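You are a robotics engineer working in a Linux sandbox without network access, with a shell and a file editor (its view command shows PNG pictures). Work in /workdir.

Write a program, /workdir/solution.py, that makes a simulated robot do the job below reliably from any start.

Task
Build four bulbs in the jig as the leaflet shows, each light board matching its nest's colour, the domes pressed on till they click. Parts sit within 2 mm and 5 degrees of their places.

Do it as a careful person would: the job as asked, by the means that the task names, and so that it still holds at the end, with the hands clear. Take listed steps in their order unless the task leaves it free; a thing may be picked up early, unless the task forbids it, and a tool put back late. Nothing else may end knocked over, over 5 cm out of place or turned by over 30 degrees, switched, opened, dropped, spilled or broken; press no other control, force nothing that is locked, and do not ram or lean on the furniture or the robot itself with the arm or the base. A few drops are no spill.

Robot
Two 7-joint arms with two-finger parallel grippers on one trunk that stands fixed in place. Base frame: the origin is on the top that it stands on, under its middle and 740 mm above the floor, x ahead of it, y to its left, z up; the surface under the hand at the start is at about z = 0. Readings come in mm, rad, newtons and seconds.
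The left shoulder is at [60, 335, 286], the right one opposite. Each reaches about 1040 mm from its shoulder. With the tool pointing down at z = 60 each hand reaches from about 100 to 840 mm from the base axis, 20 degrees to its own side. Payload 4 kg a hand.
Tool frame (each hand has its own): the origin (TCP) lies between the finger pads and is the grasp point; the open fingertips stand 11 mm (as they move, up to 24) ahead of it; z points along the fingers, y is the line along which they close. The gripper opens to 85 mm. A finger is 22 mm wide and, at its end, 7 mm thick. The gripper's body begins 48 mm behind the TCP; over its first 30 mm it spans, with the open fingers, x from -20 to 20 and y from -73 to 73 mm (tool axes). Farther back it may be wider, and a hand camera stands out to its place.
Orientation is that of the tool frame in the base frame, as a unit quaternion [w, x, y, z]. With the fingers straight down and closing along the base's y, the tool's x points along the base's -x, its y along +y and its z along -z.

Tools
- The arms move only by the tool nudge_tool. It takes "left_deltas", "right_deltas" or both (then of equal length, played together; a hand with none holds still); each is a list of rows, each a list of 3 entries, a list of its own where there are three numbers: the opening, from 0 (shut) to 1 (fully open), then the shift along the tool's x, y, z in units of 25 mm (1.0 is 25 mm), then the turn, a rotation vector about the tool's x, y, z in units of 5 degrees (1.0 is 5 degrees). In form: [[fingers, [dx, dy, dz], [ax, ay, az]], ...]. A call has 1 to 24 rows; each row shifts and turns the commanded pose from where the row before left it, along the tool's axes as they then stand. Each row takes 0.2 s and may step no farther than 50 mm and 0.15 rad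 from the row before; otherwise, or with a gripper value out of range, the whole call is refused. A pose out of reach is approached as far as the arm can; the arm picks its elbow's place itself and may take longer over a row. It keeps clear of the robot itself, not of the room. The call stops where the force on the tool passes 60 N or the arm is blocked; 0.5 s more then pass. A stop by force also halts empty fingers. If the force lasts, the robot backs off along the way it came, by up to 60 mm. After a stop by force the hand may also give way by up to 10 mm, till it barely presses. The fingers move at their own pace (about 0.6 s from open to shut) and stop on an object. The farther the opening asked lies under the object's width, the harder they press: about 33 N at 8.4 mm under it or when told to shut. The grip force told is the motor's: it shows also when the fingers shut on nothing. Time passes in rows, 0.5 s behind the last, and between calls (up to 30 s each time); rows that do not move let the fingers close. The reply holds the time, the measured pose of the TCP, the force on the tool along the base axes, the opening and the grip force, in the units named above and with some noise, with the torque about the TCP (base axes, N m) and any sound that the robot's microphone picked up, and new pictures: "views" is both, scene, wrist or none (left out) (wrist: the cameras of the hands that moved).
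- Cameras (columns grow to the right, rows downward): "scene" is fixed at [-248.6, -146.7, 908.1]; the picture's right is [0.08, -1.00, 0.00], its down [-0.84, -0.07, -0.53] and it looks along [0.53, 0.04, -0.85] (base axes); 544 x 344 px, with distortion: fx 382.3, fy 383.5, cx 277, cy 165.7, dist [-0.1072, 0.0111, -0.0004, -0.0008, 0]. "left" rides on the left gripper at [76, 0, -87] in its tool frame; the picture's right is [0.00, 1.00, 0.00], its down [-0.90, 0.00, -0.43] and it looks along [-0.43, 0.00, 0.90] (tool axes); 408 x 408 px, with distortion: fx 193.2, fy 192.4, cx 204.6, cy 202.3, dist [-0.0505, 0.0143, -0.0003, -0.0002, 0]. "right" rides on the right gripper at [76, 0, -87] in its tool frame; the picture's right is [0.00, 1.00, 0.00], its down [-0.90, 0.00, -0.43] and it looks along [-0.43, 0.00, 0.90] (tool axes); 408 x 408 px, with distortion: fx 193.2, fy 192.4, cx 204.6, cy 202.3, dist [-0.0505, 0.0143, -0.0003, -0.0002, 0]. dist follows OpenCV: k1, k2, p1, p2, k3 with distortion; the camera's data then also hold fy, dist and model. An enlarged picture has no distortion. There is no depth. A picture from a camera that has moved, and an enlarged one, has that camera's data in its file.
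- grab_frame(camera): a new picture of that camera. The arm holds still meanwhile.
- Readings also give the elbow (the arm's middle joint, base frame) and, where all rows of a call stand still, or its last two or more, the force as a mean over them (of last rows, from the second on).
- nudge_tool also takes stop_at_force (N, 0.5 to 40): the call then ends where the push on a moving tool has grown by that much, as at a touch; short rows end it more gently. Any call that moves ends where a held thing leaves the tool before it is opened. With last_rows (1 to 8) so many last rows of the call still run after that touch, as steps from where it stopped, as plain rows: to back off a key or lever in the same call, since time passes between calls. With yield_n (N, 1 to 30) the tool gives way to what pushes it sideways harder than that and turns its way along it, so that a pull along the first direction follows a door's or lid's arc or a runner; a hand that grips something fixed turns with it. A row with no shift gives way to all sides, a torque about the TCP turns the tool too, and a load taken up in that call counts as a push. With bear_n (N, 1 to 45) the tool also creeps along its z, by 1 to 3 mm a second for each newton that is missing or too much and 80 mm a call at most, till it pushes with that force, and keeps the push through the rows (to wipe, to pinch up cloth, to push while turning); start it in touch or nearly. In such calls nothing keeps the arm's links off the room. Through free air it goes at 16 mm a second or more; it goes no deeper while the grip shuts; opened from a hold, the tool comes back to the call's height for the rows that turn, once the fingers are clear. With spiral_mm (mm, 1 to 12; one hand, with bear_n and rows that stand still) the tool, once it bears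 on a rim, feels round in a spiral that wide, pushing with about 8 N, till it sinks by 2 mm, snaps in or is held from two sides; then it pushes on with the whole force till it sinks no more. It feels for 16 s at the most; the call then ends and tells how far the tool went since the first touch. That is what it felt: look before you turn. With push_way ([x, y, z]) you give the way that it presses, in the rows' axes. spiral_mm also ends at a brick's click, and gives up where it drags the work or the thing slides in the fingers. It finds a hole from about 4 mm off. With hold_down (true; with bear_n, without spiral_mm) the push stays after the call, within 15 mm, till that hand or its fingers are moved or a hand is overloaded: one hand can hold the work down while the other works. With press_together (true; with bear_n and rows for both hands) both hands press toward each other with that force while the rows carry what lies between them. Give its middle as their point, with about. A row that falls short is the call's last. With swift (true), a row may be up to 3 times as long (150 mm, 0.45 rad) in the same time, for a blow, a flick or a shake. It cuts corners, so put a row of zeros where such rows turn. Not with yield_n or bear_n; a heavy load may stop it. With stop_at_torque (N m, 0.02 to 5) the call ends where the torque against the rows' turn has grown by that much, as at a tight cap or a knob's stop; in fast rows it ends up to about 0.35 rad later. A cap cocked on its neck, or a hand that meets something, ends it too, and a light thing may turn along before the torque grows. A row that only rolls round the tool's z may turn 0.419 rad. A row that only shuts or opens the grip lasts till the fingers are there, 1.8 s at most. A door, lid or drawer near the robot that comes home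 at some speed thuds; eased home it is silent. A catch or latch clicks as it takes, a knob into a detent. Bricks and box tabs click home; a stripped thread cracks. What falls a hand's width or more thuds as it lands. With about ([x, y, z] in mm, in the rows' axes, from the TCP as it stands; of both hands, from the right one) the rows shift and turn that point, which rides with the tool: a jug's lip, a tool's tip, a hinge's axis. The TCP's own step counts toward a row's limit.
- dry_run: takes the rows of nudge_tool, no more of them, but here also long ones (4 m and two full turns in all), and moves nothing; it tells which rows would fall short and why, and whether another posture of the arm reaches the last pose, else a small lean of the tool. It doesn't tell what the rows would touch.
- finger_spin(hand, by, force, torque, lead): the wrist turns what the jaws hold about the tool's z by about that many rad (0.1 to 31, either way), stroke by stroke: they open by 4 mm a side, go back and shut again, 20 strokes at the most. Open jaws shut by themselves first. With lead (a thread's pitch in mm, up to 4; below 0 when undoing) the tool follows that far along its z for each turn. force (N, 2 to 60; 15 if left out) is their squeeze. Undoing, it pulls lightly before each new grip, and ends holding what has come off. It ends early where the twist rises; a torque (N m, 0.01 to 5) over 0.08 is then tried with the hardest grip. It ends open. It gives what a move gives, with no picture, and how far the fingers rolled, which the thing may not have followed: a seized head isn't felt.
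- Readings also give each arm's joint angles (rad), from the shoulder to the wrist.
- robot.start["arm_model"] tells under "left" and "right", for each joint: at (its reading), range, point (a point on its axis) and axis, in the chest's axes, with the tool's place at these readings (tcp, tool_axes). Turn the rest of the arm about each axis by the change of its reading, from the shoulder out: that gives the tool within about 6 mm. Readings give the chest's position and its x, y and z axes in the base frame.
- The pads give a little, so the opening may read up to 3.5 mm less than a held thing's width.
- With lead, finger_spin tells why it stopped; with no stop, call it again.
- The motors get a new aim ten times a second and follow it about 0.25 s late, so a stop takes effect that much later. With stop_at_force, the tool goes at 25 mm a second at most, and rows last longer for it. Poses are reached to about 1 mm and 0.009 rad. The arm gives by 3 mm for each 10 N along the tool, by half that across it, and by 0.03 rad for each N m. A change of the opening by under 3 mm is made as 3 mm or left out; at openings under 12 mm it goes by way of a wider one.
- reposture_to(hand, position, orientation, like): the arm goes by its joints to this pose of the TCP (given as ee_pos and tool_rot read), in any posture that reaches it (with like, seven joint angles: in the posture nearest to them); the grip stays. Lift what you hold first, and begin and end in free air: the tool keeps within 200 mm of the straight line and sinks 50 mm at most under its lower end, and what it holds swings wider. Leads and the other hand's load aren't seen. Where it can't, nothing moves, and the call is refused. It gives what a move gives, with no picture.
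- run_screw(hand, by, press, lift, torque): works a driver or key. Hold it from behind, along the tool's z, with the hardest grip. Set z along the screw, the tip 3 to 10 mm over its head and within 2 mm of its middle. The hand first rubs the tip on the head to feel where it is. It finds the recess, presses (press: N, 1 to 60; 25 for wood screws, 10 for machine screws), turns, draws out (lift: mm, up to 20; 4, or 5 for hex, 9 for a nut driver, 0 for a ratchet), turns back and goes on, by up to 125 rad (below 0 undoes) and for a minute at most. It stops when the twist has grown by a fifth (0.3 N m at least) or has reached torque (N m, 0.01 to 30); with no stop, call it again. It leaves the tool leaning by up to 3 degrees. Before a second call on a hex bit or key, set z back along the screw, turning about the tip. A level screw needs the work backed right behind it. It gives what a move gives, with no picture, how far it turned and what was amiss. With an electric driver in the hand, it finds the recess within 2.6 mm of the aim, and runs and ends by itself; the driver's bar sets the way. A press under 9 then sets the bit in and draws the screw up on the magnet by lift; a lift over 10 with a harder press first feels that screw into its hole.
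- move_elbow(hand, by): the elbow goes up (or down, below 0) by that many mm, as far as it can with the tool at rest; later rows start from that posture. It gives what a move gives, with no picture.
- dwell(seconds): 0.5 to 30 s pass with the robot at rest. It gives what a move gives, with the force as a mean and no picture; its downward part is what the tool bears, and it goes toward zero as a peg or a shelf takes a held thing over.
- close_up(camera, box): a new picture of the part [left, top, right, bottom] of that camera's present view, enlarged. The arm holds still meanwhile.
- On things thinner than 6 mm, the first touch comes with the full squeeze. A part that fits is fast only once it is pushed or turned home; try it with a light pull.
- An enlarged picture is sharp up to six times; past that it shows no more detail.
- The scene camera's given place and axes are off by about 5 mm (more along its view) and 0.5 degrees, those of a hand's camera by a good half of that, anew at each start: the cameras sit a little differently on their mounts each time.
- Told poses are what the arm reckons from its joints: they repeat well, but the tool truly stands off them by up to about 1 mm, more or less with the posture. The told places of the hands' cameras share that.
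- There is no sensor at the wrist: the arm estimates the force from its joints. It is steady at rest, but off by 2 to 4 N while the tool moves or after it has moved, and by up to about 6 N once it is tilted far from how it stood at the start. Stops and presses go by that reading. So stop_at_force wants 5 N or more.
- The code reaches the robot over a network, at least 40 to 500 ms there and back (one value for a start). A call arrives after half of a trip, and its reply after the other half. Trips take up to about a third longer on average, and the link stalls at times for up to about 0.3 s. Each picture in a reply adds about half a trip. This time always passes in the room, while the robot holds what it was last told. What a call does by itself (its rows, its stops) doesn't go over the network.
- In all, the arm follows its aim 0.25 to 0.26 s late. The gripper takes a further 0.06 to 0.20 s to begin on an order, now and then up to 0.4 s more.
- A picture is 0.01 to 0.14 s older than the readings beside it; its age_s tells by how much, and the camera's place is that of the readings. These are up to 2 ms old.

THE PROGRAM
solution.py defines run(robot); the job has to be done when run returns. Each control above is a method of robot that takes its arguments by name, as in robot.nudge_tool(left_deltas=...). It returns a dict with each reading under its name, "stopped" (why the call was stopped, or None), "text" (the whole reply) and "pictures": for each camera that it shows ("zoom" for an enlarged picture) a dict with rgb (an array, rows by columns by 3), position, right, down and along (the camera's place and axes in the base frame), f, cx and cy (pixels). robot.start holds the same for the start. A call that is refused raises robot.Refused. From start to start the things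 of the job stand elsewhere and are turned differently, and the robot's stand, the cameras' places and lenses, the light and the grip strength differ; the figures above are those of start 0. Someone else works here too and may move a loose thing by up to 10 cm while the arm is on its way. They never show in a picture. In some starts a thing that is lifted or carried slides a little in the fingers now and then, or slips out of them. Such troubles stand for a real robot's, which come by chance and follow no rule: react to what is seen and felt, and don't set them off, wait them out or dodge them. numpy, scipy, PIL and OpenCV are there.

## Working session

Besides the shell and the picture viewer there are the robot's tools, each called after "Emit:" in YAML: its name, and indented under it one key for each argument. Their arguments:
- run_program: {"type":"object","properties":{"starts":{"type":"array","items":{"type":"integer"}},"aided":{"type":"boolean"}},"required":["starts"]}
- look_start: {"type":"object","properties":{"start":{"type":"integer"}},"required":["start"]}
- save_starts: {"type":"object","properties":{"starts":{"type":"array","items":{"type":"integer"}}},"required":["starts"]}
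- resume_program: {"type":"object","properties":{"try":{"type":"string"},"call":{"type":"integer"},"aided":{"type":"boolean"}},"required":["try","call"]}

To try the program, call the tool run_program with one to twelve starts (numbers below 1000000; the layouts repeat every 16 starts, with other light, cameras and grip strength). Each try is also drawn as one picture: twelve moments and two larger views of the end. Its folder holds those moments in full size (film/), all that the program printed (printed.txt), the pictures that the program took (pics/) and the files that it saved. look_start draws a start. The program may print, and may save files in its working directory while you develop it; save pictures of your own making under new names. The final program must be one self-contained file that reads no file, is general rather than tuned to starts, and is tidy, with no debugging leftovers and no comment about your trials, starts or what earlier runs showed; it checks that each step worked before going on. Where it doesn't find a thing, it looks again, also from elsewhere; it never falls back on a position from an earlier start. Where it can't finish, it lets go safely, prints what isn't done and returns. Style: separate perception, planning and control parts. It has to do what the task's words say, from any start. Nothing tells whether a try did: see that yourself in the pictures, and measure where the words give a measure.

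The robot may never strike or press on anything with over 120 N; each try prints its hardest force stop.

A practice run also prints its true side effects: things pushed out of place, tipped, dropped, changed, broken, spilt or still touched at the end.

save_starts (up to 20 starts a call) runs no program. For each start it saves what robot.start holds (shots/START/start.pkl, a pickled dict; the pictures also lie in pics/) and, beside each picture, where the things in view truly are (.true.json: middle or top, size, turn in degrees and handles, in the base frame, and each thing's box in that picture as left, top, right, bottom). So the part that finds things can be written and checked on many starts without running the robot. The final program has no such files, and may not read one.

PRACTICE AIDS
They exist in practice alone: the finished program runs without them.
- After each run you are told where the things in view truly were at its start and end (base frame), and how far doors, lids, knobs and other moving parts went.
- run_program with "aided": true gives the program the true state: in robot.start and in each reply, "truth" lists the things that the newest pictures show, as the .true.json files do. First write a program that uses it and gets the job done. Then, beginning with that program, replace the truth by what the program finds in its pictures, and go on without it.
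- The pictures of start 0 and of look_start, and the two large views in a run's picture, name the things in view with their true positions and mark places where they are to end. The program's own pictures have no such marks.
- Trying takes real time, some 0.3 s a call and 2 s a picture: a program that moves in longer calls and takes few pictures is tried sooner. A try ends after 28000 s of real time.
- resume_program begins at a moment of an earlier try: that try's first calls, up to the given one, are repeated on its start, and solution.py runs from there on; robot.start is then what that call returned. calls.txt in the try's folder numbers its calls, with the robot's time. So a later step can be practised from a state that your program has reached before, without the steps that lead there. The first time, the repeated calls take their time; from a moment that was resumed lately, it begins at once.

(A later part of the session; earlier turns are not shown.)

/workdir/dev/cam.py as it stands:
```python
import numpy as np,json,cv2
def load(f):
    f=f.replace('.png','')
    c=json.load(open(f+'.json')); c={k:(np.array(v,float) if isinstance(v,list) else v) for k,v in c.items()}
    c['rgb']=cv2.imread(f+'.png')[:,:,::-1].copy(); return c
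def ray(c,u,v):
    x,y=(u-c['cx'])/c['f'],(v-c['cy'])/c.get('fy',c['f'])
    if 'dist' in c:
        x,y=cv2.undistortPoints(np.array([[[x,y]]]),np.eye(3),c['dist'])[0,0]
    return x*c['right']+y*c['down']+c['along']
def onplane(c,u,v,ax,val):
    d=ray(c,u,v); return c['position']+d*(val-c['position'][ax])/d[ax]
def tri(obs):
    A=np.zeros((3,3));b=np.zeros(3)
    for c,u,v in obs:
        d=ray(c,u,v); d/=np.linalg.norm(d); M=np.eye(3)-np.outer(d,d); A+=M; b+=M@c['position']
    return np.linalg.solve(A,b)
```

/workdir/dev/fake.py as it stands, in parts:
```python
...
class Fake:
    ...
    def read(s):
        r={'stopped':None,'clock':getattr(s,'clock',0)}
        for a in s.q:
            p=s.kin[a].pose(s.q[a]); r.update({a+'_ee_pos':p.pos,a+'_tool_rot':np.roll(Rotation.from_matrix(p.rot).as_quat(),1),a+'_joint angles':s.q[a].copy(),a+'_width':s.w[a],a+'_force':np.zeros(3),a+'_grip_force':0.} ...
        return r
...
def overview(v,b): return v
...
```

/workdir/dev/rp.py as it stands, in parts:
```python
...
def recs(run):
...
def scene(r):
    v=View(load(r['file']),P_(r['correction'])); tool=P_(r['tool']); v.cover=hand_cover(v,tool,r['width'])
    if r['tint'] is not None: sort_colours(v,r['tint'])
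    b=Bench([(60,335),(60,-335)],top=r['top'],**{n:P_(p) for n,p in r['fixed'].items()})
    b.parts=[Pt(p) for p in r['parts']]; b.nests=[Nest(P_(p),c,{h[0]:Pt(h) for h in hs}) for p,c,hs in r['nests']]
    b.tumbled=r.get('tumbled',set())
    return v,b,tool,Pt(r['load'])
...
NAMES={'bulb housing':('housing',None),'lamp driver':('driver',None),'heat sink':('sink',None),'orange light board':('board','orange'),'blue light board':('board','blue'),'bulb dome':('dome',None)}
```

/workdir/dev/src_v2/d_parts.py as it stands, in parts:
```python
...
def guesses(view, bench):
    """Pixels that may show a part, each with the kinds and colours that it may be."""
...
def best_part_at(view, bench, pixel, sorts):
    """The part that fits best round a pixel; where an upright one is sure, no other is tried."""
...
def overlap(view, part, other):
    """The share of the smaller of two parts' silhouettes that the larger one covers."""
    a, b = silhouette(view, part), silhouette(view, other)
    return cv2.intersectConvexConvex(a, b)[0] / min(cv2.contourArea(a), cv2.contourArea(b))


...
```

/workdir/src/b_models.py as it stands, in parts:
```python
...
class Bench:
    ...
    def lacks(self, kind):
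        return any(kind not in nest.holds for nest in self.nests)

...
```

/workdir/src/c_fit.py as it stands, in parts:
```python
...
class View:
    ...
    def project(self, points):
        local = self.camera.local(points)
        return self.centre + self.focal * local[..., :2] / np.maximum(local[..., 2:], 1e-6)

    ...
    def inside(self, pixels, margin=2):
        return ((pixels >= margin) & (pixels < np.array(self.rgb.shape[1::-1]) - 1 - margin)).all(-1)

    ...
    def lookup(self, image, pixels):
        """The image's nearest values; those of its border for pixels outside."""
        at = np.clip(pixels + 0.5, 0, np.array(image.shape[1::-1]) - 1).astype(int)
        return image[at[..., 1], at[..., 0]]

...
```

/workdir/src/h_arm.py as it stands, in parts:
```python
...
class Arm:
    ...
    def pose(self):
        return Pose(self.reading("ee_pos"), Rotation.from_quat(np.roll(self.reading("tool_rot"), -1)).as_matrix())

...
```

```bash
cd /workdir && echo == 138 && awk '$1>=535 && $1<=640' runs/033_start138/log.txt | cut -c1-330; cat dev/pm.py; cat dev/util.py
```

```text
== 138
540   pic 51
540   held FREE [-0.8 -0.1 -0. ] tilt [0. 0. 0.] sup 0.59 level 0.59
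540   seat [1.2 0.6 0. ] sup 0.50 n 223
543   down end [-0.1  0.  -0.5] F [0.  0.7 1.8]
546   pic 52
546   placed True [-0.3  0.3  0. ] sup 0.74
546 board [ 711.  -257.1    6.4] tilt 0 right 3 cost 0.4 lean 0 slant 0
552   pic 53
552   seen [-0.5 -0.7  0. ] score 0.71
562 SETBACK the board isn't in the right hand; the opening is 5.6 mm
568   pic 54
568 look round [ 710.5 -257.9    6.4] ['dome [ 728.1 -349.    22.3] 0 0.72', 'board [ 791.5 -302.5    6.4] 0 0.69']
568 board [ 782.7 -456.5    6.4] tilt 0 right 3 cost 1.0 lean 12 slant 0
573   pic 55
573   seen [-2.1  0.4  0. ] score 0.62
580   grasped width 13.7 force 24 lag [-0.  -0.   0.2]
588   pic 56
588   held FREE [ 0.   0.2 -1. ] tilt [0. 0. 0.] sup 0.67 level 0.60
588   seat [0.4 1.1 0. ] sup 0.64 n 221
591   down end [-0.6  0.1 -0.6] F [-0.9 -0.7  0.2]
594   pic 57
594   placed True [-0.7 -0.4  0. ] sup 0.84
594 board [ 791.5 -302.5    6.4] tilt 0 right 2 cost 1.2 lean 12 slant 0
600   pic 58
600   seen [-0.7  0.1  0. ] score 0.61
606   grasped width 13.7 force 21 lag [-0.2  0.4 -0.4]
615   pic 59
615   held FREE [-1.   0.3  0.2] tilt [0. 0. 0.] sup 0.67 level 0.67
615   seat [0.6 0.7 0. ] sup 0.44 n 237
618   down end [ 0.6  0.5 -0.3] F [-0.9  0.4  0.7]
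621   pic 60
621   placed True [ 0.9 -0.   0. ] sup 0.63
621 dome [ 600.1 -466.6   22.3] tilt 0 right 3 cost 0.2 lean 0 slant 0
625   pic 61
625   seen [-1.3  1.8  0. ] score 0.78
632   grasped width 52.0 force 18 lag [-0.3 -0.2  0.3]
639   pic 62
639   held FREE [-0.2  0.7 -0.4] tilt [-0.  -1.3  0. ] sup 0.79 level 0.77
639   seat [0.2 0.7 0. ] sup 0.43 n 78
import sys,cv2,numpy as np,glob
# usage: pm.py cols size run:pic ...
cols,size=int(sys.argv[1]),int(sys.argv[2]); ims=[]; run=None
for a in sys.argv[3:]:
    if ':' in a: run,a=a.split(':')
    d=glob.glob(f'/workdir/runs/{run.split("_")[0]}_start{run.split("_")[1]}')[0]
    f=sorted(glob.glob(d+'/pics/*zoom.png'),key=lambda s:int(s.split('/')[-1].split('_')[0]))[int(a)-1]
    im=cv2.resize(cv2.imread(f),(size,size),interpolation=cv2.INTER_AREA); im=(255*(im/255.)**0.75).astype(np.uint8)
    cv2.putText(im,f'{run}:{a}',(3,14),0,0.45,(0,255,255),1); ims.append(im)
W=np.zeros((size*((len(ims)+cols-1)//cols),size*cols,3),np.uint8)
for k,i in enumerate(ims): W[k//cols*size:(k//cols+1)*size,k%cols*size:(k%cols+1)*size]=i
cv2.imwrite('/tmp/m.png',W)
import sys,glob,json,pickle,time
sys.path.insert(0,'/workdir/dev')
for _f in sorted(glob.glob('/workdir/src/*.py')): exec(compile(open(_f).read(),_f,'exec'))
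from cam import load
np.set_printoptions(precision=2,suppress=True,linewidth=160)
def draw(view,items,gamma=0.7,s=2,hidden=None):
    im=cv2.resize((255*(view.rgb/255.)**gamma).astype(np.uint8),None,fx=s,fy=s,interpolation=cv2.INTER_CUBIC)
    for shape,pose in items:
        o=outline_in(view,shape,pose,hidden,max(1.5,3/view.scale_at(pose.pos)))
        for u,v in o.pixels: cv2.circle(im,(int((u+.5)*s),int((v+.5)*s)),1 if s>1 else 0,(255,0,0),-1)
    return im
def show(ims,cols,out='/tmp/m.png'):
    h=max(i.shape[0] for i in ims); w=max(i.shape[1] for i in ims)
    W=np.zeros((h*((len(ims)+cols-1)//cols),w*cols,3),np.uint8)
    for k,i in enumerate(ims): W[(k//cols)*h:(k//cols)*h+i.shape[0],(k%cols)*w:(k%cols)*w+i.shape[1]]=i
    cv2.imwrite(out,W[:,:,::-1])
def note(*a): print(*a)
```

```bash
cd /workdir && python3 dev/pm.py 4 330 033_132:24 25 26 27 28 29 30 31 033_136:66 67 68 70
```

```text
(no output)
```

View /tmp/m.png

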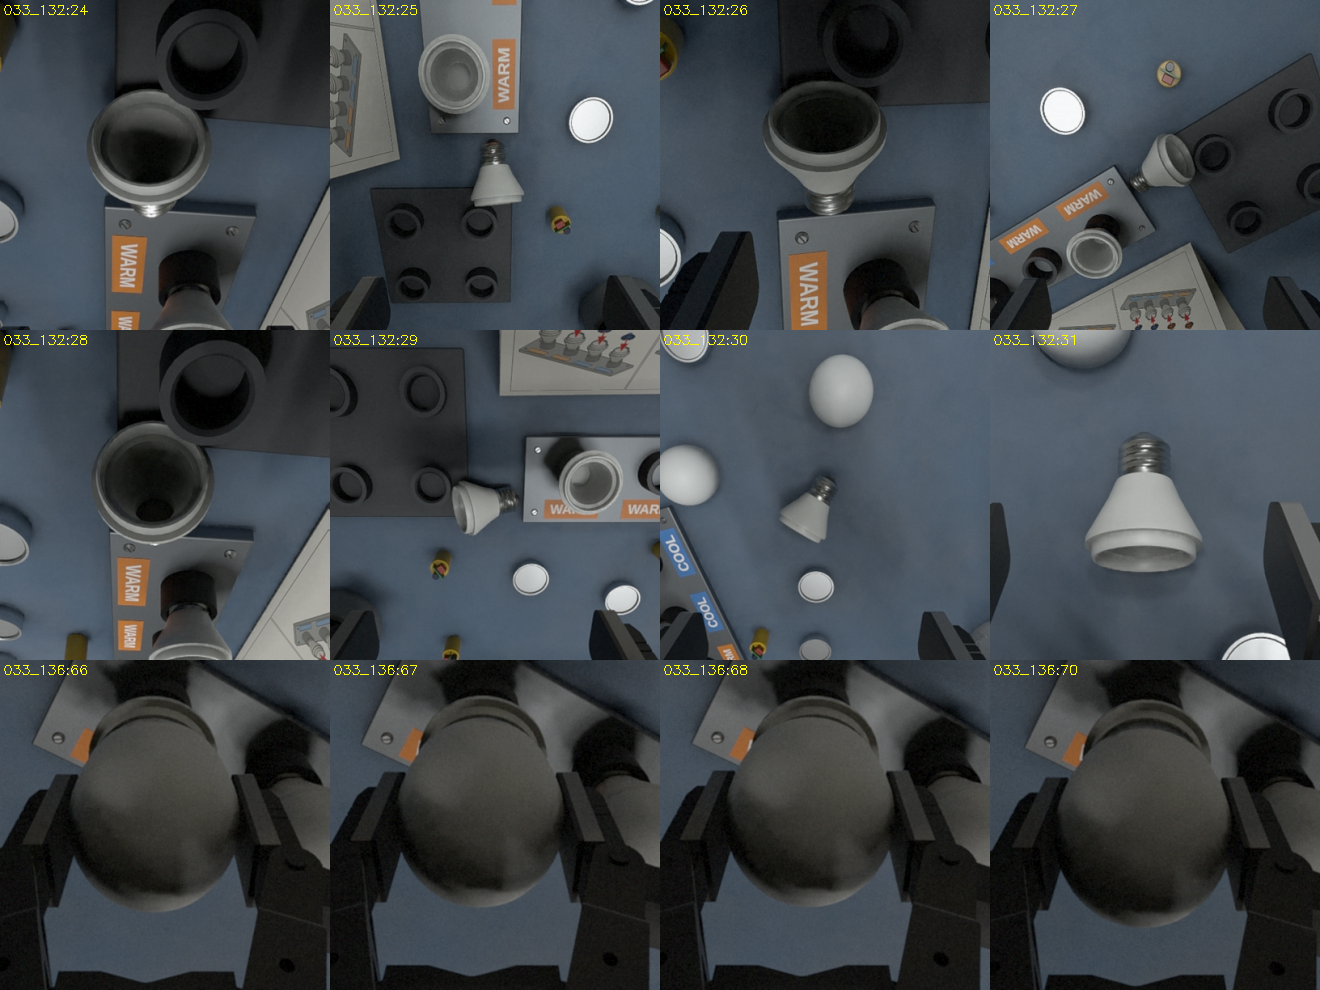

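```bash
cd /workdir && cat dev/v_lane.py; cat src/b_models.py
```

```text
exec(open('/workdir/dev/rp.py').read())
ims=[]
for run,xy,kind in eval(sys.argv[1]):
    for r in recs(run):
        v,b,tool,_=scene(r); p=np.array([*xy,20.])
        if not v.inside(v.project(p),10) or 'look round' not in r['next']: continue
        b.parts=[]; rough=overview(v,b); px=rough.project(p)
        q=max((part_at(rough,b,rough.project(p+d),kind,None,np.radians(t)) for t in RESTING_TILTS[kind] for d in (0*X,8*X,-8*X,8*Y,-8*Y)),key=lambda q:q.score)
        seeds=[round(float(np.linalg.norm(s-px)/rough.scale_at(p))) for s,so in guesses(rough,b) if (kind,None) in so]
        inner,outer,shown=probes(rough,q); m=rough.masks
        e=edge_scores(rough,outline_in(rough,SHAPES[kind],q.pose,rough.cover,2.0),np.zeros((1,2)))[0]
        print(run,r['n'],f'best {q.score:.2f} tilt {np.degrees(q.tilt):.0f} off {flat_distance(q.middle,p):.0f} edges {e:.2f} paint {rough.lookup(m["light"],inner).mean():.2f} ground {rough.lookup(m["ground"],outer).mean():.2f} open {rough.lookup(m["open"],inner).mean():.2f} seed',min(seeds+[99]),'built',[round(overlap(v,q,o),2) for o in b.built if overlap(v,q,o)>.1])
        im=draw(v,[(SHAPES[kind],q.pose)],s=2,hidden=v.cover); c=np.clip((v.project(p)*2).astype(int),130,im.shape[0]-130)
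        im=im[c[1]-130:c[1]+130,c[0]-130:c[0]+130].copy(); cv2.putText(im,f"{run}:{r['n']}",(3,14),0,.45,(255,255,0),1); ims.append(im)
show(ims[:15],5)
# ======================================================================================
# Models of the things
# ======================================================================================

class Shape:
    """A round body, given by the (radius, height) outline of its half section, anticlockwise.

    Above the height round_to the outline only bounds the body, and gives no edges. Edges are seen to within blur.
    """
    CELL = 0.25

    def __init__(self, outline, creases=(), round_to=np.inf, blur=0.25):
        self.outline, self.round_to, self.blur = np.array(outline, float), round_to, blur
        self.creases = np.array(creases, float).reshape(-1, 2)
        self.radius, self.height = self.outline.max(0)
        mirrored = self.outline * [-1, 1]
        width = int((self.radius + 2) / self.CELL)
        solid = np.zeros((int((self.height + 4) / self.CELL), 2 * width), np.uint8)
        for half in (self.outline, mirrored):
            cv2.fillPoly(solid, [np.round((half + [0, 2]) / self.CELL + [width, 0]).astype(np.int32)], 1)
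        self.solid = cv2.erode(solid, np.ones((3, 3), np.uint8))[:, width:].astype(bool)

    def contains(self, points):
        row = np.round((points[..., 2] + 2) / self.CELL).astype(int).clip(0, self.solid.shape[0] - 1)
        col = np.round(np.hypot(points[..., 0], points[..., 1]) / self.CELL).astype(int)
        return self.solid[row, col.clip(0, self.solid.shape[1] - 1)]

    def edges(self, eye, spacing):
        """Points and directions of the creases and outlines that are seen from eye (own frame)."""
        points, directions = [], []
        side = np.diff(self.outline, axis=0)
        length = np.linalg.norm(side, axis=1)
        normal = side[:, ::-1] * [1, -1] / length[:, None]
        level = (normal * (self.outline[:-1] - [0, eye[2]])).sum(1)
        away, toward = np.hypot(eye[0], eye[1]) + 1e-9, bearing(eye)

        def add_ring(radius, height, between=None):
            phi = np.linspace(-np.pi, np.pi, max(8, int(2 * np.pi * radius / spacing)), endpoint=False)
            if between:
                facing = [normal[k, 0] * away * np.cos(phi) > level[k] for k in between]
                phi = phi[facing[0] != facing[1]]
            c, s = np.cos(phi + toward), np.sin(phi + toward)
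            points.append(np.stack([radius * c, radius * s, height + 0 * c], 1))
            directions.append(np.stack([-s, c, 0 * c], 1))

        for radius, height in self.creases:
            add_ring(radius, height)
        for k in range(1, len(side)):
            if not (np.abs(self.creases - self.outline[k]).sum(1) < 0.1).any():
                add_ring(*self.outline[k], between=(k - 1, k))
        for k in np.flatnonzero((normal[:, 0] > 0.05) & (np.abs(level) < np.abs(normal[:, 0]) * away)):
            count = max(1, int(length[k] / spacing))
            along = self.outline[k] + side[k] * (np.arange(count)[:, None] + 0.5) / count
            for sign in (-1, 1):
                out = heading(toward + sign * np.arccos(level[k] / (normal[k, 0] * away)))
                points.append(along[:, :1] * out + along[:, 1:] * UP)
                directions.append(np.tile(unit(side[k, 0] * out + side[k, 1] * UP), (count, 1)))
        points, directions = np.vstack(points), np.vstack(directions)
        sight = unit(eye - points)
        hidden = self.contains(points[:, None] + sight[:, None] * np.arange(0.8, 70, 0.8)[:, None]).any(1)
        keep = ~hidden & (np.abs((sight * directions).sum(1)) < 0.97) & (points[:, 2] <= self.round_to)
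        return points[keep], directions[keep]


def dome_outline():
    arc = np.radians(np.arange(0, 91, 7.5))
    return [(0, 30), (23.5, 20), (23.5, 0), (26.3, 0), (26.8, 8.3), *zip(27.1 * np.cos(arc), 16.5 + 28 * np.sin(arc))]


SHAPES = {
    "nest": Shape([(13.5, 0), (19, 0), (19, 22), (15, 22), (13.5, 20), (13.5, 0)],
                  [(19, 22), (15, 22), (13.5, 20)]),
    "housing": Shape([(0, 0), (4, 0), (11.7, 6), (11.7, 25.7), (13.5, 25.8), (17.5, 36), (26, 53), (26, 56), (23.1, 56),
                      (23.1, 61.2), (22.4, 62), (21.3, 62), (20.5, 61.2), (20.5, 56), (17.5, 56),
                      (10.5, 26), (10.5, 14), (0, 14)],
                     [(13.5, 25.8), (26, 56), (22.4, 62), (21.3, 62), (20.5, 56), (17.5, 56)]),
    "driver": Shape([(0, 0), (7.7, 0), (9.8, 2.2), (9.8, 29.3), (8.6, 30), (8.6, 39), (0, 39)], [(9.8, 29.3)], 29.5),
    "sink": Shape([(0, 9), (17.5, 9), (17.5, 0), (19, 0), (20, 13.7), (18.6, 13.7), (17.5, 12.3), (17.5, 11), (0, 11)],
                  [(17.5, 9), (17.5, 0), (19, 0), (20, 13.7), (18.6, 13.7), (17.5, 11)]),
    "board": Shape([(0, 0), (16.9, 0), (16.9, 1.4), (6.9, 1.4), (6.9, 12.2), (6.2, 12.9), (0, 12.9)],
                   [(16.9, 1.4), (6.2, 12.9), (6.9, 1.4)]),
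    "dome": Shape(dome_outline(), [(23.5, 0), (26.3, 0)], blur=0.45),
}

# Tilts, in degrees, at which the parts are laid out, and at which they can come to rest after a fall.
SUPPLIED_TILTS = {"housing": (0, 63, 74), "driver": (0,), "sink": (0,), "board": (0,), "dome": (0,)}
RESTING_TILTS = {"housing": (0, 63, 74, 180), "driver": (0, 90), "sink": (0, 90, 180), "board": (0, 133, 180),
                 "dome": (0, 160, 180)}

NEST_FLOOR, NEST_PITCH = 10.0, 80.0
JIG_PLATE, LABEL_OFFSET = ((-170, -52), (170, 32)), -38.0
TRAY_PLATE, TRAY_FLOOR, TRAY_TOP = ((-74, -74), (74, 74)), 6.0, 24.0
LEAFLET_WIDTH, LEAFLET_TOP, LEAFLET_DEPTH = 420.0, (149.0, 257.0), 175.0
FINGER_HALF_WIDTH, FULL_OPENING = 11.0, 85.0


def fingertip_reach(opening):
    """How far the fingertips stand ahead of the TCP."""
    return 24.0 - 57.0 + np.sqrt(57.0 ** 2 - (opening / 2 - 5.8) ** 2)


def rim_points(kind, count):
    """Points on the rims that span a part, in its own frame."""
    outline = SHAPES[kind].outline
    rims = outline[cv2.convexHull(outline.astype(np.float32), returnPoints=False)[:, 0]]
    return np.array([r * heading(a) + z * UP for r, z in rims for a in np.arange(count) * 2 * np.pi / count])


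RIMS = {kind: rim_points(kind, 16) for kind in RESTING_TILTS}


def resting_pose(kind, tilt, yaw):
    """How a part lies on a level top, tilted toward the heading yaw, with its middle over the origin."""
    rot = turn(yaw * UP) @ turn(tilt * Y)
    pos = -rot[:, 2] * SHAPES[kind].height / 2
    pos[2] = -(RIMS[kind] @ rot[2]).min()
    return Pose(pos, rot)


def to_box(points, low, high):
    beyond = np.maximum(np.array(low) - points, points - np.array(high))
    return np.linalg.norm(np.maximum(beyond, 0), axis=-1) + np.minimum(beyond.max(-1), 0)


def to_cylinder(points, radius, bottom, top):
    section = np.stack([np.hypot(points[..., 0], points[..., 1]), points[..., 2]], -1)
    return to_box(section, (-radius, bottom), (radius, top))


def to_rod(points, start, end, radius):
    start, along = np.array(start, float), np.subtract(end, start)
    share = np.clip((points - start) @ along / (along @ along), 0, 1)
    return np.linalg.norm(points - start - share[..., None] * along, axis=-1) - radius


def to_trunk(points):
    """Distance to the robot's trunk: a foot, a bracket, a leaning mast and its head."""
    return np.minimum.reduce([
        to_cylinder(points, 52, -50, 47), to_cylinder(points, 42, 0, 90),
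        to_box(points, (-116, -29, 82), (80, 29, 110)),
        to_rod(points, (0, 0, 107), (-112, 0, 830), 21), to_rod(points, (-108, -40, 840), (-108, 40, 840), 80)])


def to_leaflet(points):
    back, top = LEAFLET_TOP
    front = points[..., 1:] @ unit(np.array([-top, back]))
    bounds = to_box(points, (-LEAFLET_WIDTH / 2, -5, -50), (LEAFLET_WIDTH / 2, LEAFLET_DEPTH, top + 5))
    return np.maximum(front, bounds)


def to_tray(points):
    (left, near), (right, far) = TRAY_PLATE
    return np.minimum(to_box(points, (left, near, -50), (right, far, TRAY_FLOOR)),
                      to_cylinder(np.abs(points) - [40, 40, 0], 19.5, -50, TRAY_TOP))


def to_jig(points):
    (left, near), (right, far) = JIG_PLATE
    folded = points.copy()
    folded[..., 0] = np.abs(np.abs(points[..., 0]) - NEST_PITCH) - NEST_PITCH / 2
    return np.minimum(to_box(points, (left, near, -50), (right, far, NEST_FLOOR)),
                      to_cylinder(folded, 19, 0, NEST_FLOOR + SHAPES["nest"].height))


@dataclass(eq=False)
class Part:
    kind: str
    pose: Pose
    colour: str = None
    score: float = 0.0

    @property
    def middle(self):
        return self.pose.apply(SHAPES[self.kind].height / 2 * UP)

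    @property
    def bulk(self):
        return self.pose.apply(0.65 * SHAPES[self.kind].height * UP)

    @property
    def tilt(self):
        return angle_between(self.pose.axis, UP)

    @property
    def upright(self):
        return self.tilt < 0.1

    @property
    def lying(self):
        return np.sin(self.tilt) > 0.1

    @property
    def upside_down(self):
        return self.tilt > 1.9

    def distance(self, points):
        local, shape = self.pose.local(points), SHAPES[self.kind]
        if self.kind == "housing":
            return np.minimum.reduce([to_cylinder(local, 26, 44, 62), to_cylinder(local, 21.5, 30, 44),
                                      to_cylinder(local, 15.5, 0, 30)])
        if self.kind == "dome":
            return np.maximum(to_rod(local, (0, 0, 0), (0, 0, 17), 27.5), -local[..., 2])
        if self.kind == "board":
            return np.minimum(to_cylinder(local, 17, 0, 2), to_cylinder(local, 7, 0, shape.height))
        return to_cylinder(local, shape.radius, 0, shape.height + (self.kind == "driver"))


def settled(part, tilt=None, floor=0.0):
    """The part after it has come to rest at this tilt, or else at the nearest one that it can."""
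    if tilt is None:
        tilt = min(np.radians(RESTING_TILTS[part.kind]), key=lambda each: abs(each - part.tilt))
    pose = resting_pose(part.kind, tilt, bearing(part.pose.axis))
    return Part(part.kind, pose.shifted(part.middle * [1, 1, 0] + floor * UP), part.colour, score=1.0)


@dataclass(eq=False)
class Nest:
    """A nest, the parts that it holds by their kinds, and the last of them while that is yet to be checked."""
    pose: Pose
    colour: str
    holds: dict = field(default_factory=dict)
    unchecked: Part = None
    presses: int = 0

    def put(self, part):
        self.holds[part.kind] = self.unchecked = part
        self.presses = 0

    def strike_off(self):
        del self.holds[self.unchecked.kind]
        self.unchecked = None


@dataclass
class Bench:
    """What is known of the bench. The y axes of wall and leaflet point into them; top outlines the table."""
    columns: list
    leaflet: Pose = None
    wall: Pose = None
    jig: Pose = None
    tray: Pose = None
    top: np.ndarray = field(default_factory=lambda: np.zeros((0, 2), np.float32))
    nests: list = field(default_factory=list)
    parts: list = field(default_factory=list)
    tumbled: set = field(default_factory=set)

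    @property
    def built(self):
        return [part for nest in self.nests for part in nest.holds.values()]

    def lacks(self, kind):
        return any(kind not in nest.holds for nest in self.nests)

    def to_tall(self, points):
        """Distance to the trunk, the arms' columns, the leaflet and the wall."""
        distances = [to_trunk(points)] + [to_cylinder(points - [x, y, 0], 52, -50, 290) for x, y in self.columns]
        if self.leaflet:
            distances += [to_leaflet(self.leaflet.local(points)), -self.wall.local(points)[..., 1]]
        return np.minimum.reduce(distances)

    def to_jig(self, points):
        return to_jig(self.jig.local(points)) if self.jig else np.full(points.shape[:-1], np.inf)

    def to_tray(self, points):
        return to_tray(self.tray.local(points)) if self.tray else np.full(points.shape[:-1], np.inf)

    def from_edge(self, points):
        """How far points lie inside the table's outline."""
        return np.array([cv2.pointPolygonTest(self.top, (float(x), float(y)), True) for x, y, _ in points])

    def floor_at(self, point):
        """The height of the level top under a point."""
        under = point * [1, 1, 0] - 20 * UP
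        return TRAY_FLOOR if self.to_tray(under) < -8 else NEST_FLOOR if self.to_jig(under) < -4 else 0.0

    def stack_under(self, part):
        """The built parts that a loose one lies on."""
        return [built for nest in self.nests for built in nest.holds.values()
                if flat_distance(nest.pose.pos, part.middle) < 20]
```

```bash
cd /workdir && sed -i "s/ or 'look round' not in r\['next'\]: continue/ or not ('look round' in r['next'] or 'SETBACK' in r['next']): continue/" dev/v_lane.py && OMP_NUM_THREADS=1 python3 dev/v_lane.py "[('033_132',(243,-19),'housing')]"; grep -h "INJECT" runs/027_start*/log.txt; python3 - <<'E'
exec(open('/workdir/dev/rp.py').read())
for run in ['027_96','027_97','027_98','027_99','027_100','027_101']:
    R=recs(run); print(run,len(R),sum('look round' in r['next'] for r in R)); 
print(R[-1]['truth'][:2])
E
```

```text
033_132 24 best 0.26 tilt 63 off 2 edges 0.41 paint 0.48 ground 0.95 open 0.99 seed 5 built []
033_132 25 best 0.45 tilt 74 off 1 edges 0.60 paint 0.77 ground 0.99 open 1.00 seed 12 built []
033_132 26 best 0.27 tilt 74 off 6 edges 0.43 paint 0.50 ground 0.98 open 0.97 seed 2 built []
033_132 27 best 0.36 tilt 63 off 1 edges 0.45 paint 0.76 ground 0.99 open 1.00 seed 2 built []
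033_132 28 best 0.15 tilt 63 off 1 edges 0.47 paint 0.24 ground 0.97 open 0.90 seed 11 built []
033_132 29 best 0.33 tilt 63 off 2 edges 0.41 paint 0.85 ground 0.90 open 1.00 seed 7 built []
131 SETBACK INJECT housing [ 278.2 -115.5  125.7] u 0.61 jig [-112.7  -72.6  125.7]
267 SETBACK INJECT housing [426.5 -75.9 147.3] u 0.70 jig [-34.8  59.7 147.3]
352 SETBACK INJECT housing [291.2 -84.  113.3] u 0.78 jig [-125.5  -41.1  113.3]
855 SETBACK INJECT driver [ 419.  -202.1  126.1] u 0.50 jig [ 48.4 -35.5 126.1]
131 SETBACK INJECT housing [268.    9.7 125.3] u 0.61 jig [-206.5    7.1  125.3]
328 SETBACK INJECT driver [ 326.  -106.3  126. ] u 0.70 jig [-83.3 -33.3 126. ]
381 SETBACK INJECT driver [351.5 -36.4 121.1] u 0.78 jig [-115.    34.   121.1]
1097 SETBACK INJECT board [ 339.6 -269.   114.5] u 0.50 jig [  41.9 -138.1  114.5]
138 SETBACK INJECT housing [292.8 -46.7 125. ] u 0.61 jig [-150.3  -14.3  125. ]
391 SETBACK INJECT housing [ 308.2 -227.5  166.9] u 0.70 jig [ -11.  -130.5  166.9]
144 SETBACK INJECT housing [456.2 -68.1 122.9] u 0.61 jig [-19.3  85.3 122.9]
456 SETBACK INJECT housing [ 442.4 -306.4  117.8] u 0.70 jig [139.5 -93.  117.8]
548 SETBACK INJECT housing [ 401.7 -307.4  121.2] u 0.78 jig [ 111.3 -122.5  121.2]
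1081 SETBACK INJECT board [ 357.6 -269.7  115.9] u 0.50 jig [  53.4 -127.   115.9]
158 SETBACK INJECT housing [314.4 -32.2 125.3] u 0.61 jig [-143.1   10.7  125.3]
380 SETBACK INJECT housing [357.1 -35.9 126.3] u 0.70 jig [-110.5   38.4  126.3]
459 SETBACK INJECT housing [ 437.4 -151.8  135.8] u 0.78 jig [ 28.4  13.8 135.8]
924 SETBACK INJECT driver [ 494.5 -190.6  123.8] u 0.50 jig [ 96.2  27.1 123.8]
118 SETBACK INJECT housing [ 290.5 -101.1  126.2] u 0.61 jig [-112.4  -53.9  126.2]
281 SETBACK INJECT housing [356.  -43.5 124.4] u 0.70 jig [-106.5   33.2  124.4]
353 SETBACK INJECT board [ 358.8 -355.8   99.4] u 0.78 jig [ 115.7 -186.4   99.4]
855 SETBACK INJECT dome [ 714.5 -242.2  139.8] u 0.50 jig [287.9 145.  139.8]
027_96 29 3
027_97 80 18
027_98 93 9
027_99 73 16
027_100 85 20
027_101 94 26
[{'name': 'bulb housing', 'centre': [324.0, -58.0, 41.0], 'size': [52.0, 52.0, 62.0], 'yaw': -75.0, 'tilt': 0, 'foot_top_z': [10.0, 72.0]}, {'name': 'lamp driver', 'centre': [354.0, -105.0, 20.0], 'size': [20.0, 20.0, 40.0], 'yaw': -21.0, 'tilt': 90, 'foot_top_z': [7.0, 33.0]}]
```

```bash
cd /workdir && cat > dev/t_faint.py <<'E'
# all sightings down to a low score in the views of aided runs, labelled by the truth
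exec(open('/workdir/dev/rp.py').read())
def truth_of(R,i):
    out=[]
    for r in R[max(0,i-1):i+2]:
        out+=[(NAMES[t['name']],np.array(t['centre']),t['tilt'],r is R[i]) for t in (r['truth'] or []) if t['name'] in NAMES]
    return out
rows=[]
for run in sys.argv[1].split(','):
    R=recs(run)
    for i,r in enumerate(R):
        if not r['nests'] or not r['tumbled'] or r['load'] or not any(k in r['next'] for k in ('look round','SETBACK','seen')): continue
        v,b,tool,_=scene(r)
        if 'look round' in r['next']: b.parts=[p for p in b.parts if p.kind not in b.tumbled]
        rough=overview(v,b); T=truth_of(R,i)
        found=[best_part_at(rough,b,px,so) for px,so in guesses(rough,b)]
        parts=[]
        for p in sorted(filter(None,found),key=lambda p:-p.score):
            if p.score>0.08 and all(overlap(v,p,o)<0.5 for o in parts+b.built): parts.append(p)
        for p in parts:
            d=min([(np.linalg.norm(c-p.middle),t) for k,c,t,_ in T if k==(p.kind,p.colour)]+[(999,0)])
            rows.append(dict(run=run,n=r['n'],kind=p.kind,colour=p.colour,score=p.score,pose=(p.pose.pos,p.pose.rot),middle=p.middle,tilt=np.degrees(p.tilt),d=d[0],ttilt=d[1],tumbled=p.kind in b.tumbled,look='look round' in r['next']))
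        for k,c,t,here in T:
            if here and k[0] in b.tumbled and b.lacks(k[0]) and v.inside(v.project(c),25) and not any(np.linalg.norm(c-q.middle)<12 for q in parts if q.kind==k[0]) and not any(np.linalg.norm(c-q.middle)<8 for q in b.built):
                rows.append(dict(run=run,n=r['n'],kind=k[0],colour=k[1],score=0,pose=None,middle=c,tilt=t,d=-1,ttilt=t,tumbled=True,look='look round' in r['next'],open=float(rough.lookup(rough.masks['open'],rough.project(c)))))
pickle.dump(rows,open(sys.argv[2],'wb'))
E
time OMP_NUM_THREADS=1 timeout 570 python3 dev/t_faint.py 027_96,027_97,027_98,027_99,027_100,027_101 /tmp/f0.pkl
cat > dev/t_faint2.py <<'E'
import pickle,sys,numpy as np,collections
np.set_printoptions(precision=0,suppress=True)
rows=pickle.load(open(sys.argv[1],'rb'))
edges=[0.08,0.12,0.16,0.2,0.27,0.35,1.1]
for kind in ('housing','driver','sink','board','dome'):
  for tum in (True,False):
    R=[r for r in rows if r['kind']==kind and r['tumbled']==tum]
    print(f'{kind:8s} tumbled {tum!s:5s} true',np.histogram([r['score'] for r in R if 0<=r['d']<12],edges)[0],'false',np.histogram([r['score'] for r in R if r['d']>=12],edges)[0],'missed',sum(r['d']<0 for r in R))
G=collections.defaultdict(list)
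for r in rows:
    if r['tumbled'] and r['score']<0.27: G[(r['run'],r['kind'],'MISS' if r['d']<0 else 'true' if r['d']<12 else 'FALSE',tuple((r['middle'][:2]/25).round()*25))].append(r)
for k,v in sorted(G.items()):
    if k[2]!='FALSE' or max(r['score'] for r in v)>0.12: print(*k[:3],v[0]['middle'],' '.join(f"{r['n']}:{r['score']:.2f}/{r['tilt']:.0f}"+(f"o{r['open']:.0f}" if 'open' in r else '') for r in v))
E
python3 dev/t_faint2.py /tmp/f0.pkl
```

```text
housing  tumbled True  true [ 0  2  2  9 21 88] false [6 7 3 2 3 0] missed 8
housing  tumbled False true [0 0 0 0 0 0] false [0 0 0 0 0 0] missed 0
driver   tumbled True  true [ 0  0  0  0  0 26] false [ 5 10  5  4  2  1] missed 8
driver   tumbled False true [ 0  0  0  0  5 89] false [0 2 0 0 0 0] missed 0
sink     tumbled True  true [0 0 0 0 0 0] false [0 0 0 0 0 0] missed 0
sink     tumbled False true [ 0  3  2  9 11 75] false [3 7 2 2 2 0] missed 0
board    tumbled True  true [ 0  0  0  0  0 14] false [2 0 1 0 0 0] missed 0
board    tumbled False true [ 0  0  0  0  1 52] false [1 0 0 0 0 0] missed 0
dome     tumbled True  true [0 0 0 0 0 0] false [0 0 0 0 0 5] missed 0
dome     tumbled False true [0 0 0 0 0 9] false [ 0  0  1  0  2 36] missed 0
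027_100 driver FALSE [ 604. -332.   10.] 53:0.18/90
027_100 housing FALSE [212.  45.  25.] 26:0.16/74
027_100 housing FALSE [233.  70.  25.] 16:0.13/74
027_100 housing FALSE [263. 101.  37.] 16:0.24/180
027_100 housing MISS [243. -19.  21.] 28:0.00/67o1
027_100 housing true [ 241. -171.   22.] 17:0.18/63
027_100 housing true [249. -21.  19.] 31:0.23/74 34:0.26/74
027_100 housing true [ 449. -113.   19.] 27:0.15/74
027_100 housing true [ 456. -112.   19.] 39:0.27/74 41:0.26/74 44:0.26/74
027_101 driver FALSE [-267.  139.   20.] 60:0.18/0
027_101 driver FALSE [-252.  157.   10.] 59:0.14/90
027_101 driver FALSE [-221. -152.   10.] 53:0.17/90
027_101 driver FALSE [-221.  151.   10.] 54:0.23/90
027_101 driver FALSE [-170. -204.   10.] 53:0.13/90 63:0.19/90
027_101 driver FALSE [-187.  194.   10.] 59:0.13/90 59:0.08/90 61:0.18/90
027_101 driver FALSE [-155. -317.   20.] 52:0.12/0
027_101 driver FALSE [-148. -225.   10.] 53:0.15/90 63:0.11/90
027_101 driver FALSE [-148.  233.   10.] 59:0.11/90 61:0.12/90
027_101 driver FALSE [-133. -280.   10.] 52:0.25/90
027_101 driver FALSE [-118. -252.   10.] 63:0.13/90
027_101 driver FALSE [-107. -265.   10.] 53:0.12/90
027_101 driver FALSE [-90. 281.  10.] 54:0.12/90
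027_101 driver FALSE [ 574. -227.   10.] 44:0.20/90 80:0.13/90
027_101 driver MISS [ 354. -105.   20.] 33:0.00/90o0 34:0.00/90o0 36:0.00/90o0 37:0.00/90o0 44:0.00/90o0 49:0.00/90o0 80:0.00/90o0 81:0.00/90o0
027_101 housing FALSE [219.  56.  28.] 18:0.15/63
027_101 housing FALSE [242.  99.  25.] 18:0.12/74
027_101 housing FALSE [ 458. -106.   31.] 16:0.17/180
027_97 housing FALSE [168. 128.  25.] 24:0.13/74
027_97 housing FALSE [457.  93.  22.] 16:0.18/63
027_97 housing MISS [386. -60.  23.] 37:0.00/59o1 38:0.00/59o1 41:0.00/59o1 44:0.00/59o1 45:0.00/59o1 68:0.00/59o1
027_97 housing true [387. -57.  19.] 16:0.23/74 28:0.22/63
027_97 housing true [371.  71.  22.] 16:0.15/63
027_97 housing true [388. -58.  22.] 67:0.25/63
027_98 driver FALSE [ 385. -351.   10.] 52:0.24/90
027_98 housing FALSE [183. 110.  25.] 19:0.21/74
027_98 housing FALSE [222. 112.  28.] 19:0.15/63
027_98 housing FALSE [243.  75.  25.] 29:0.16/74 31:0.13/74
027_98 housing true [396.   9.  19.] 27:0.24/74 35:0.18/74
027_99 board FALSE [ 655. -198.    9.] 34:0.16/133
027_99 housing MISS [467. -59.  19.] 30:0.00/74o1
real	7m1.245s
user	6m52.504s
sys	0m1.390s
```

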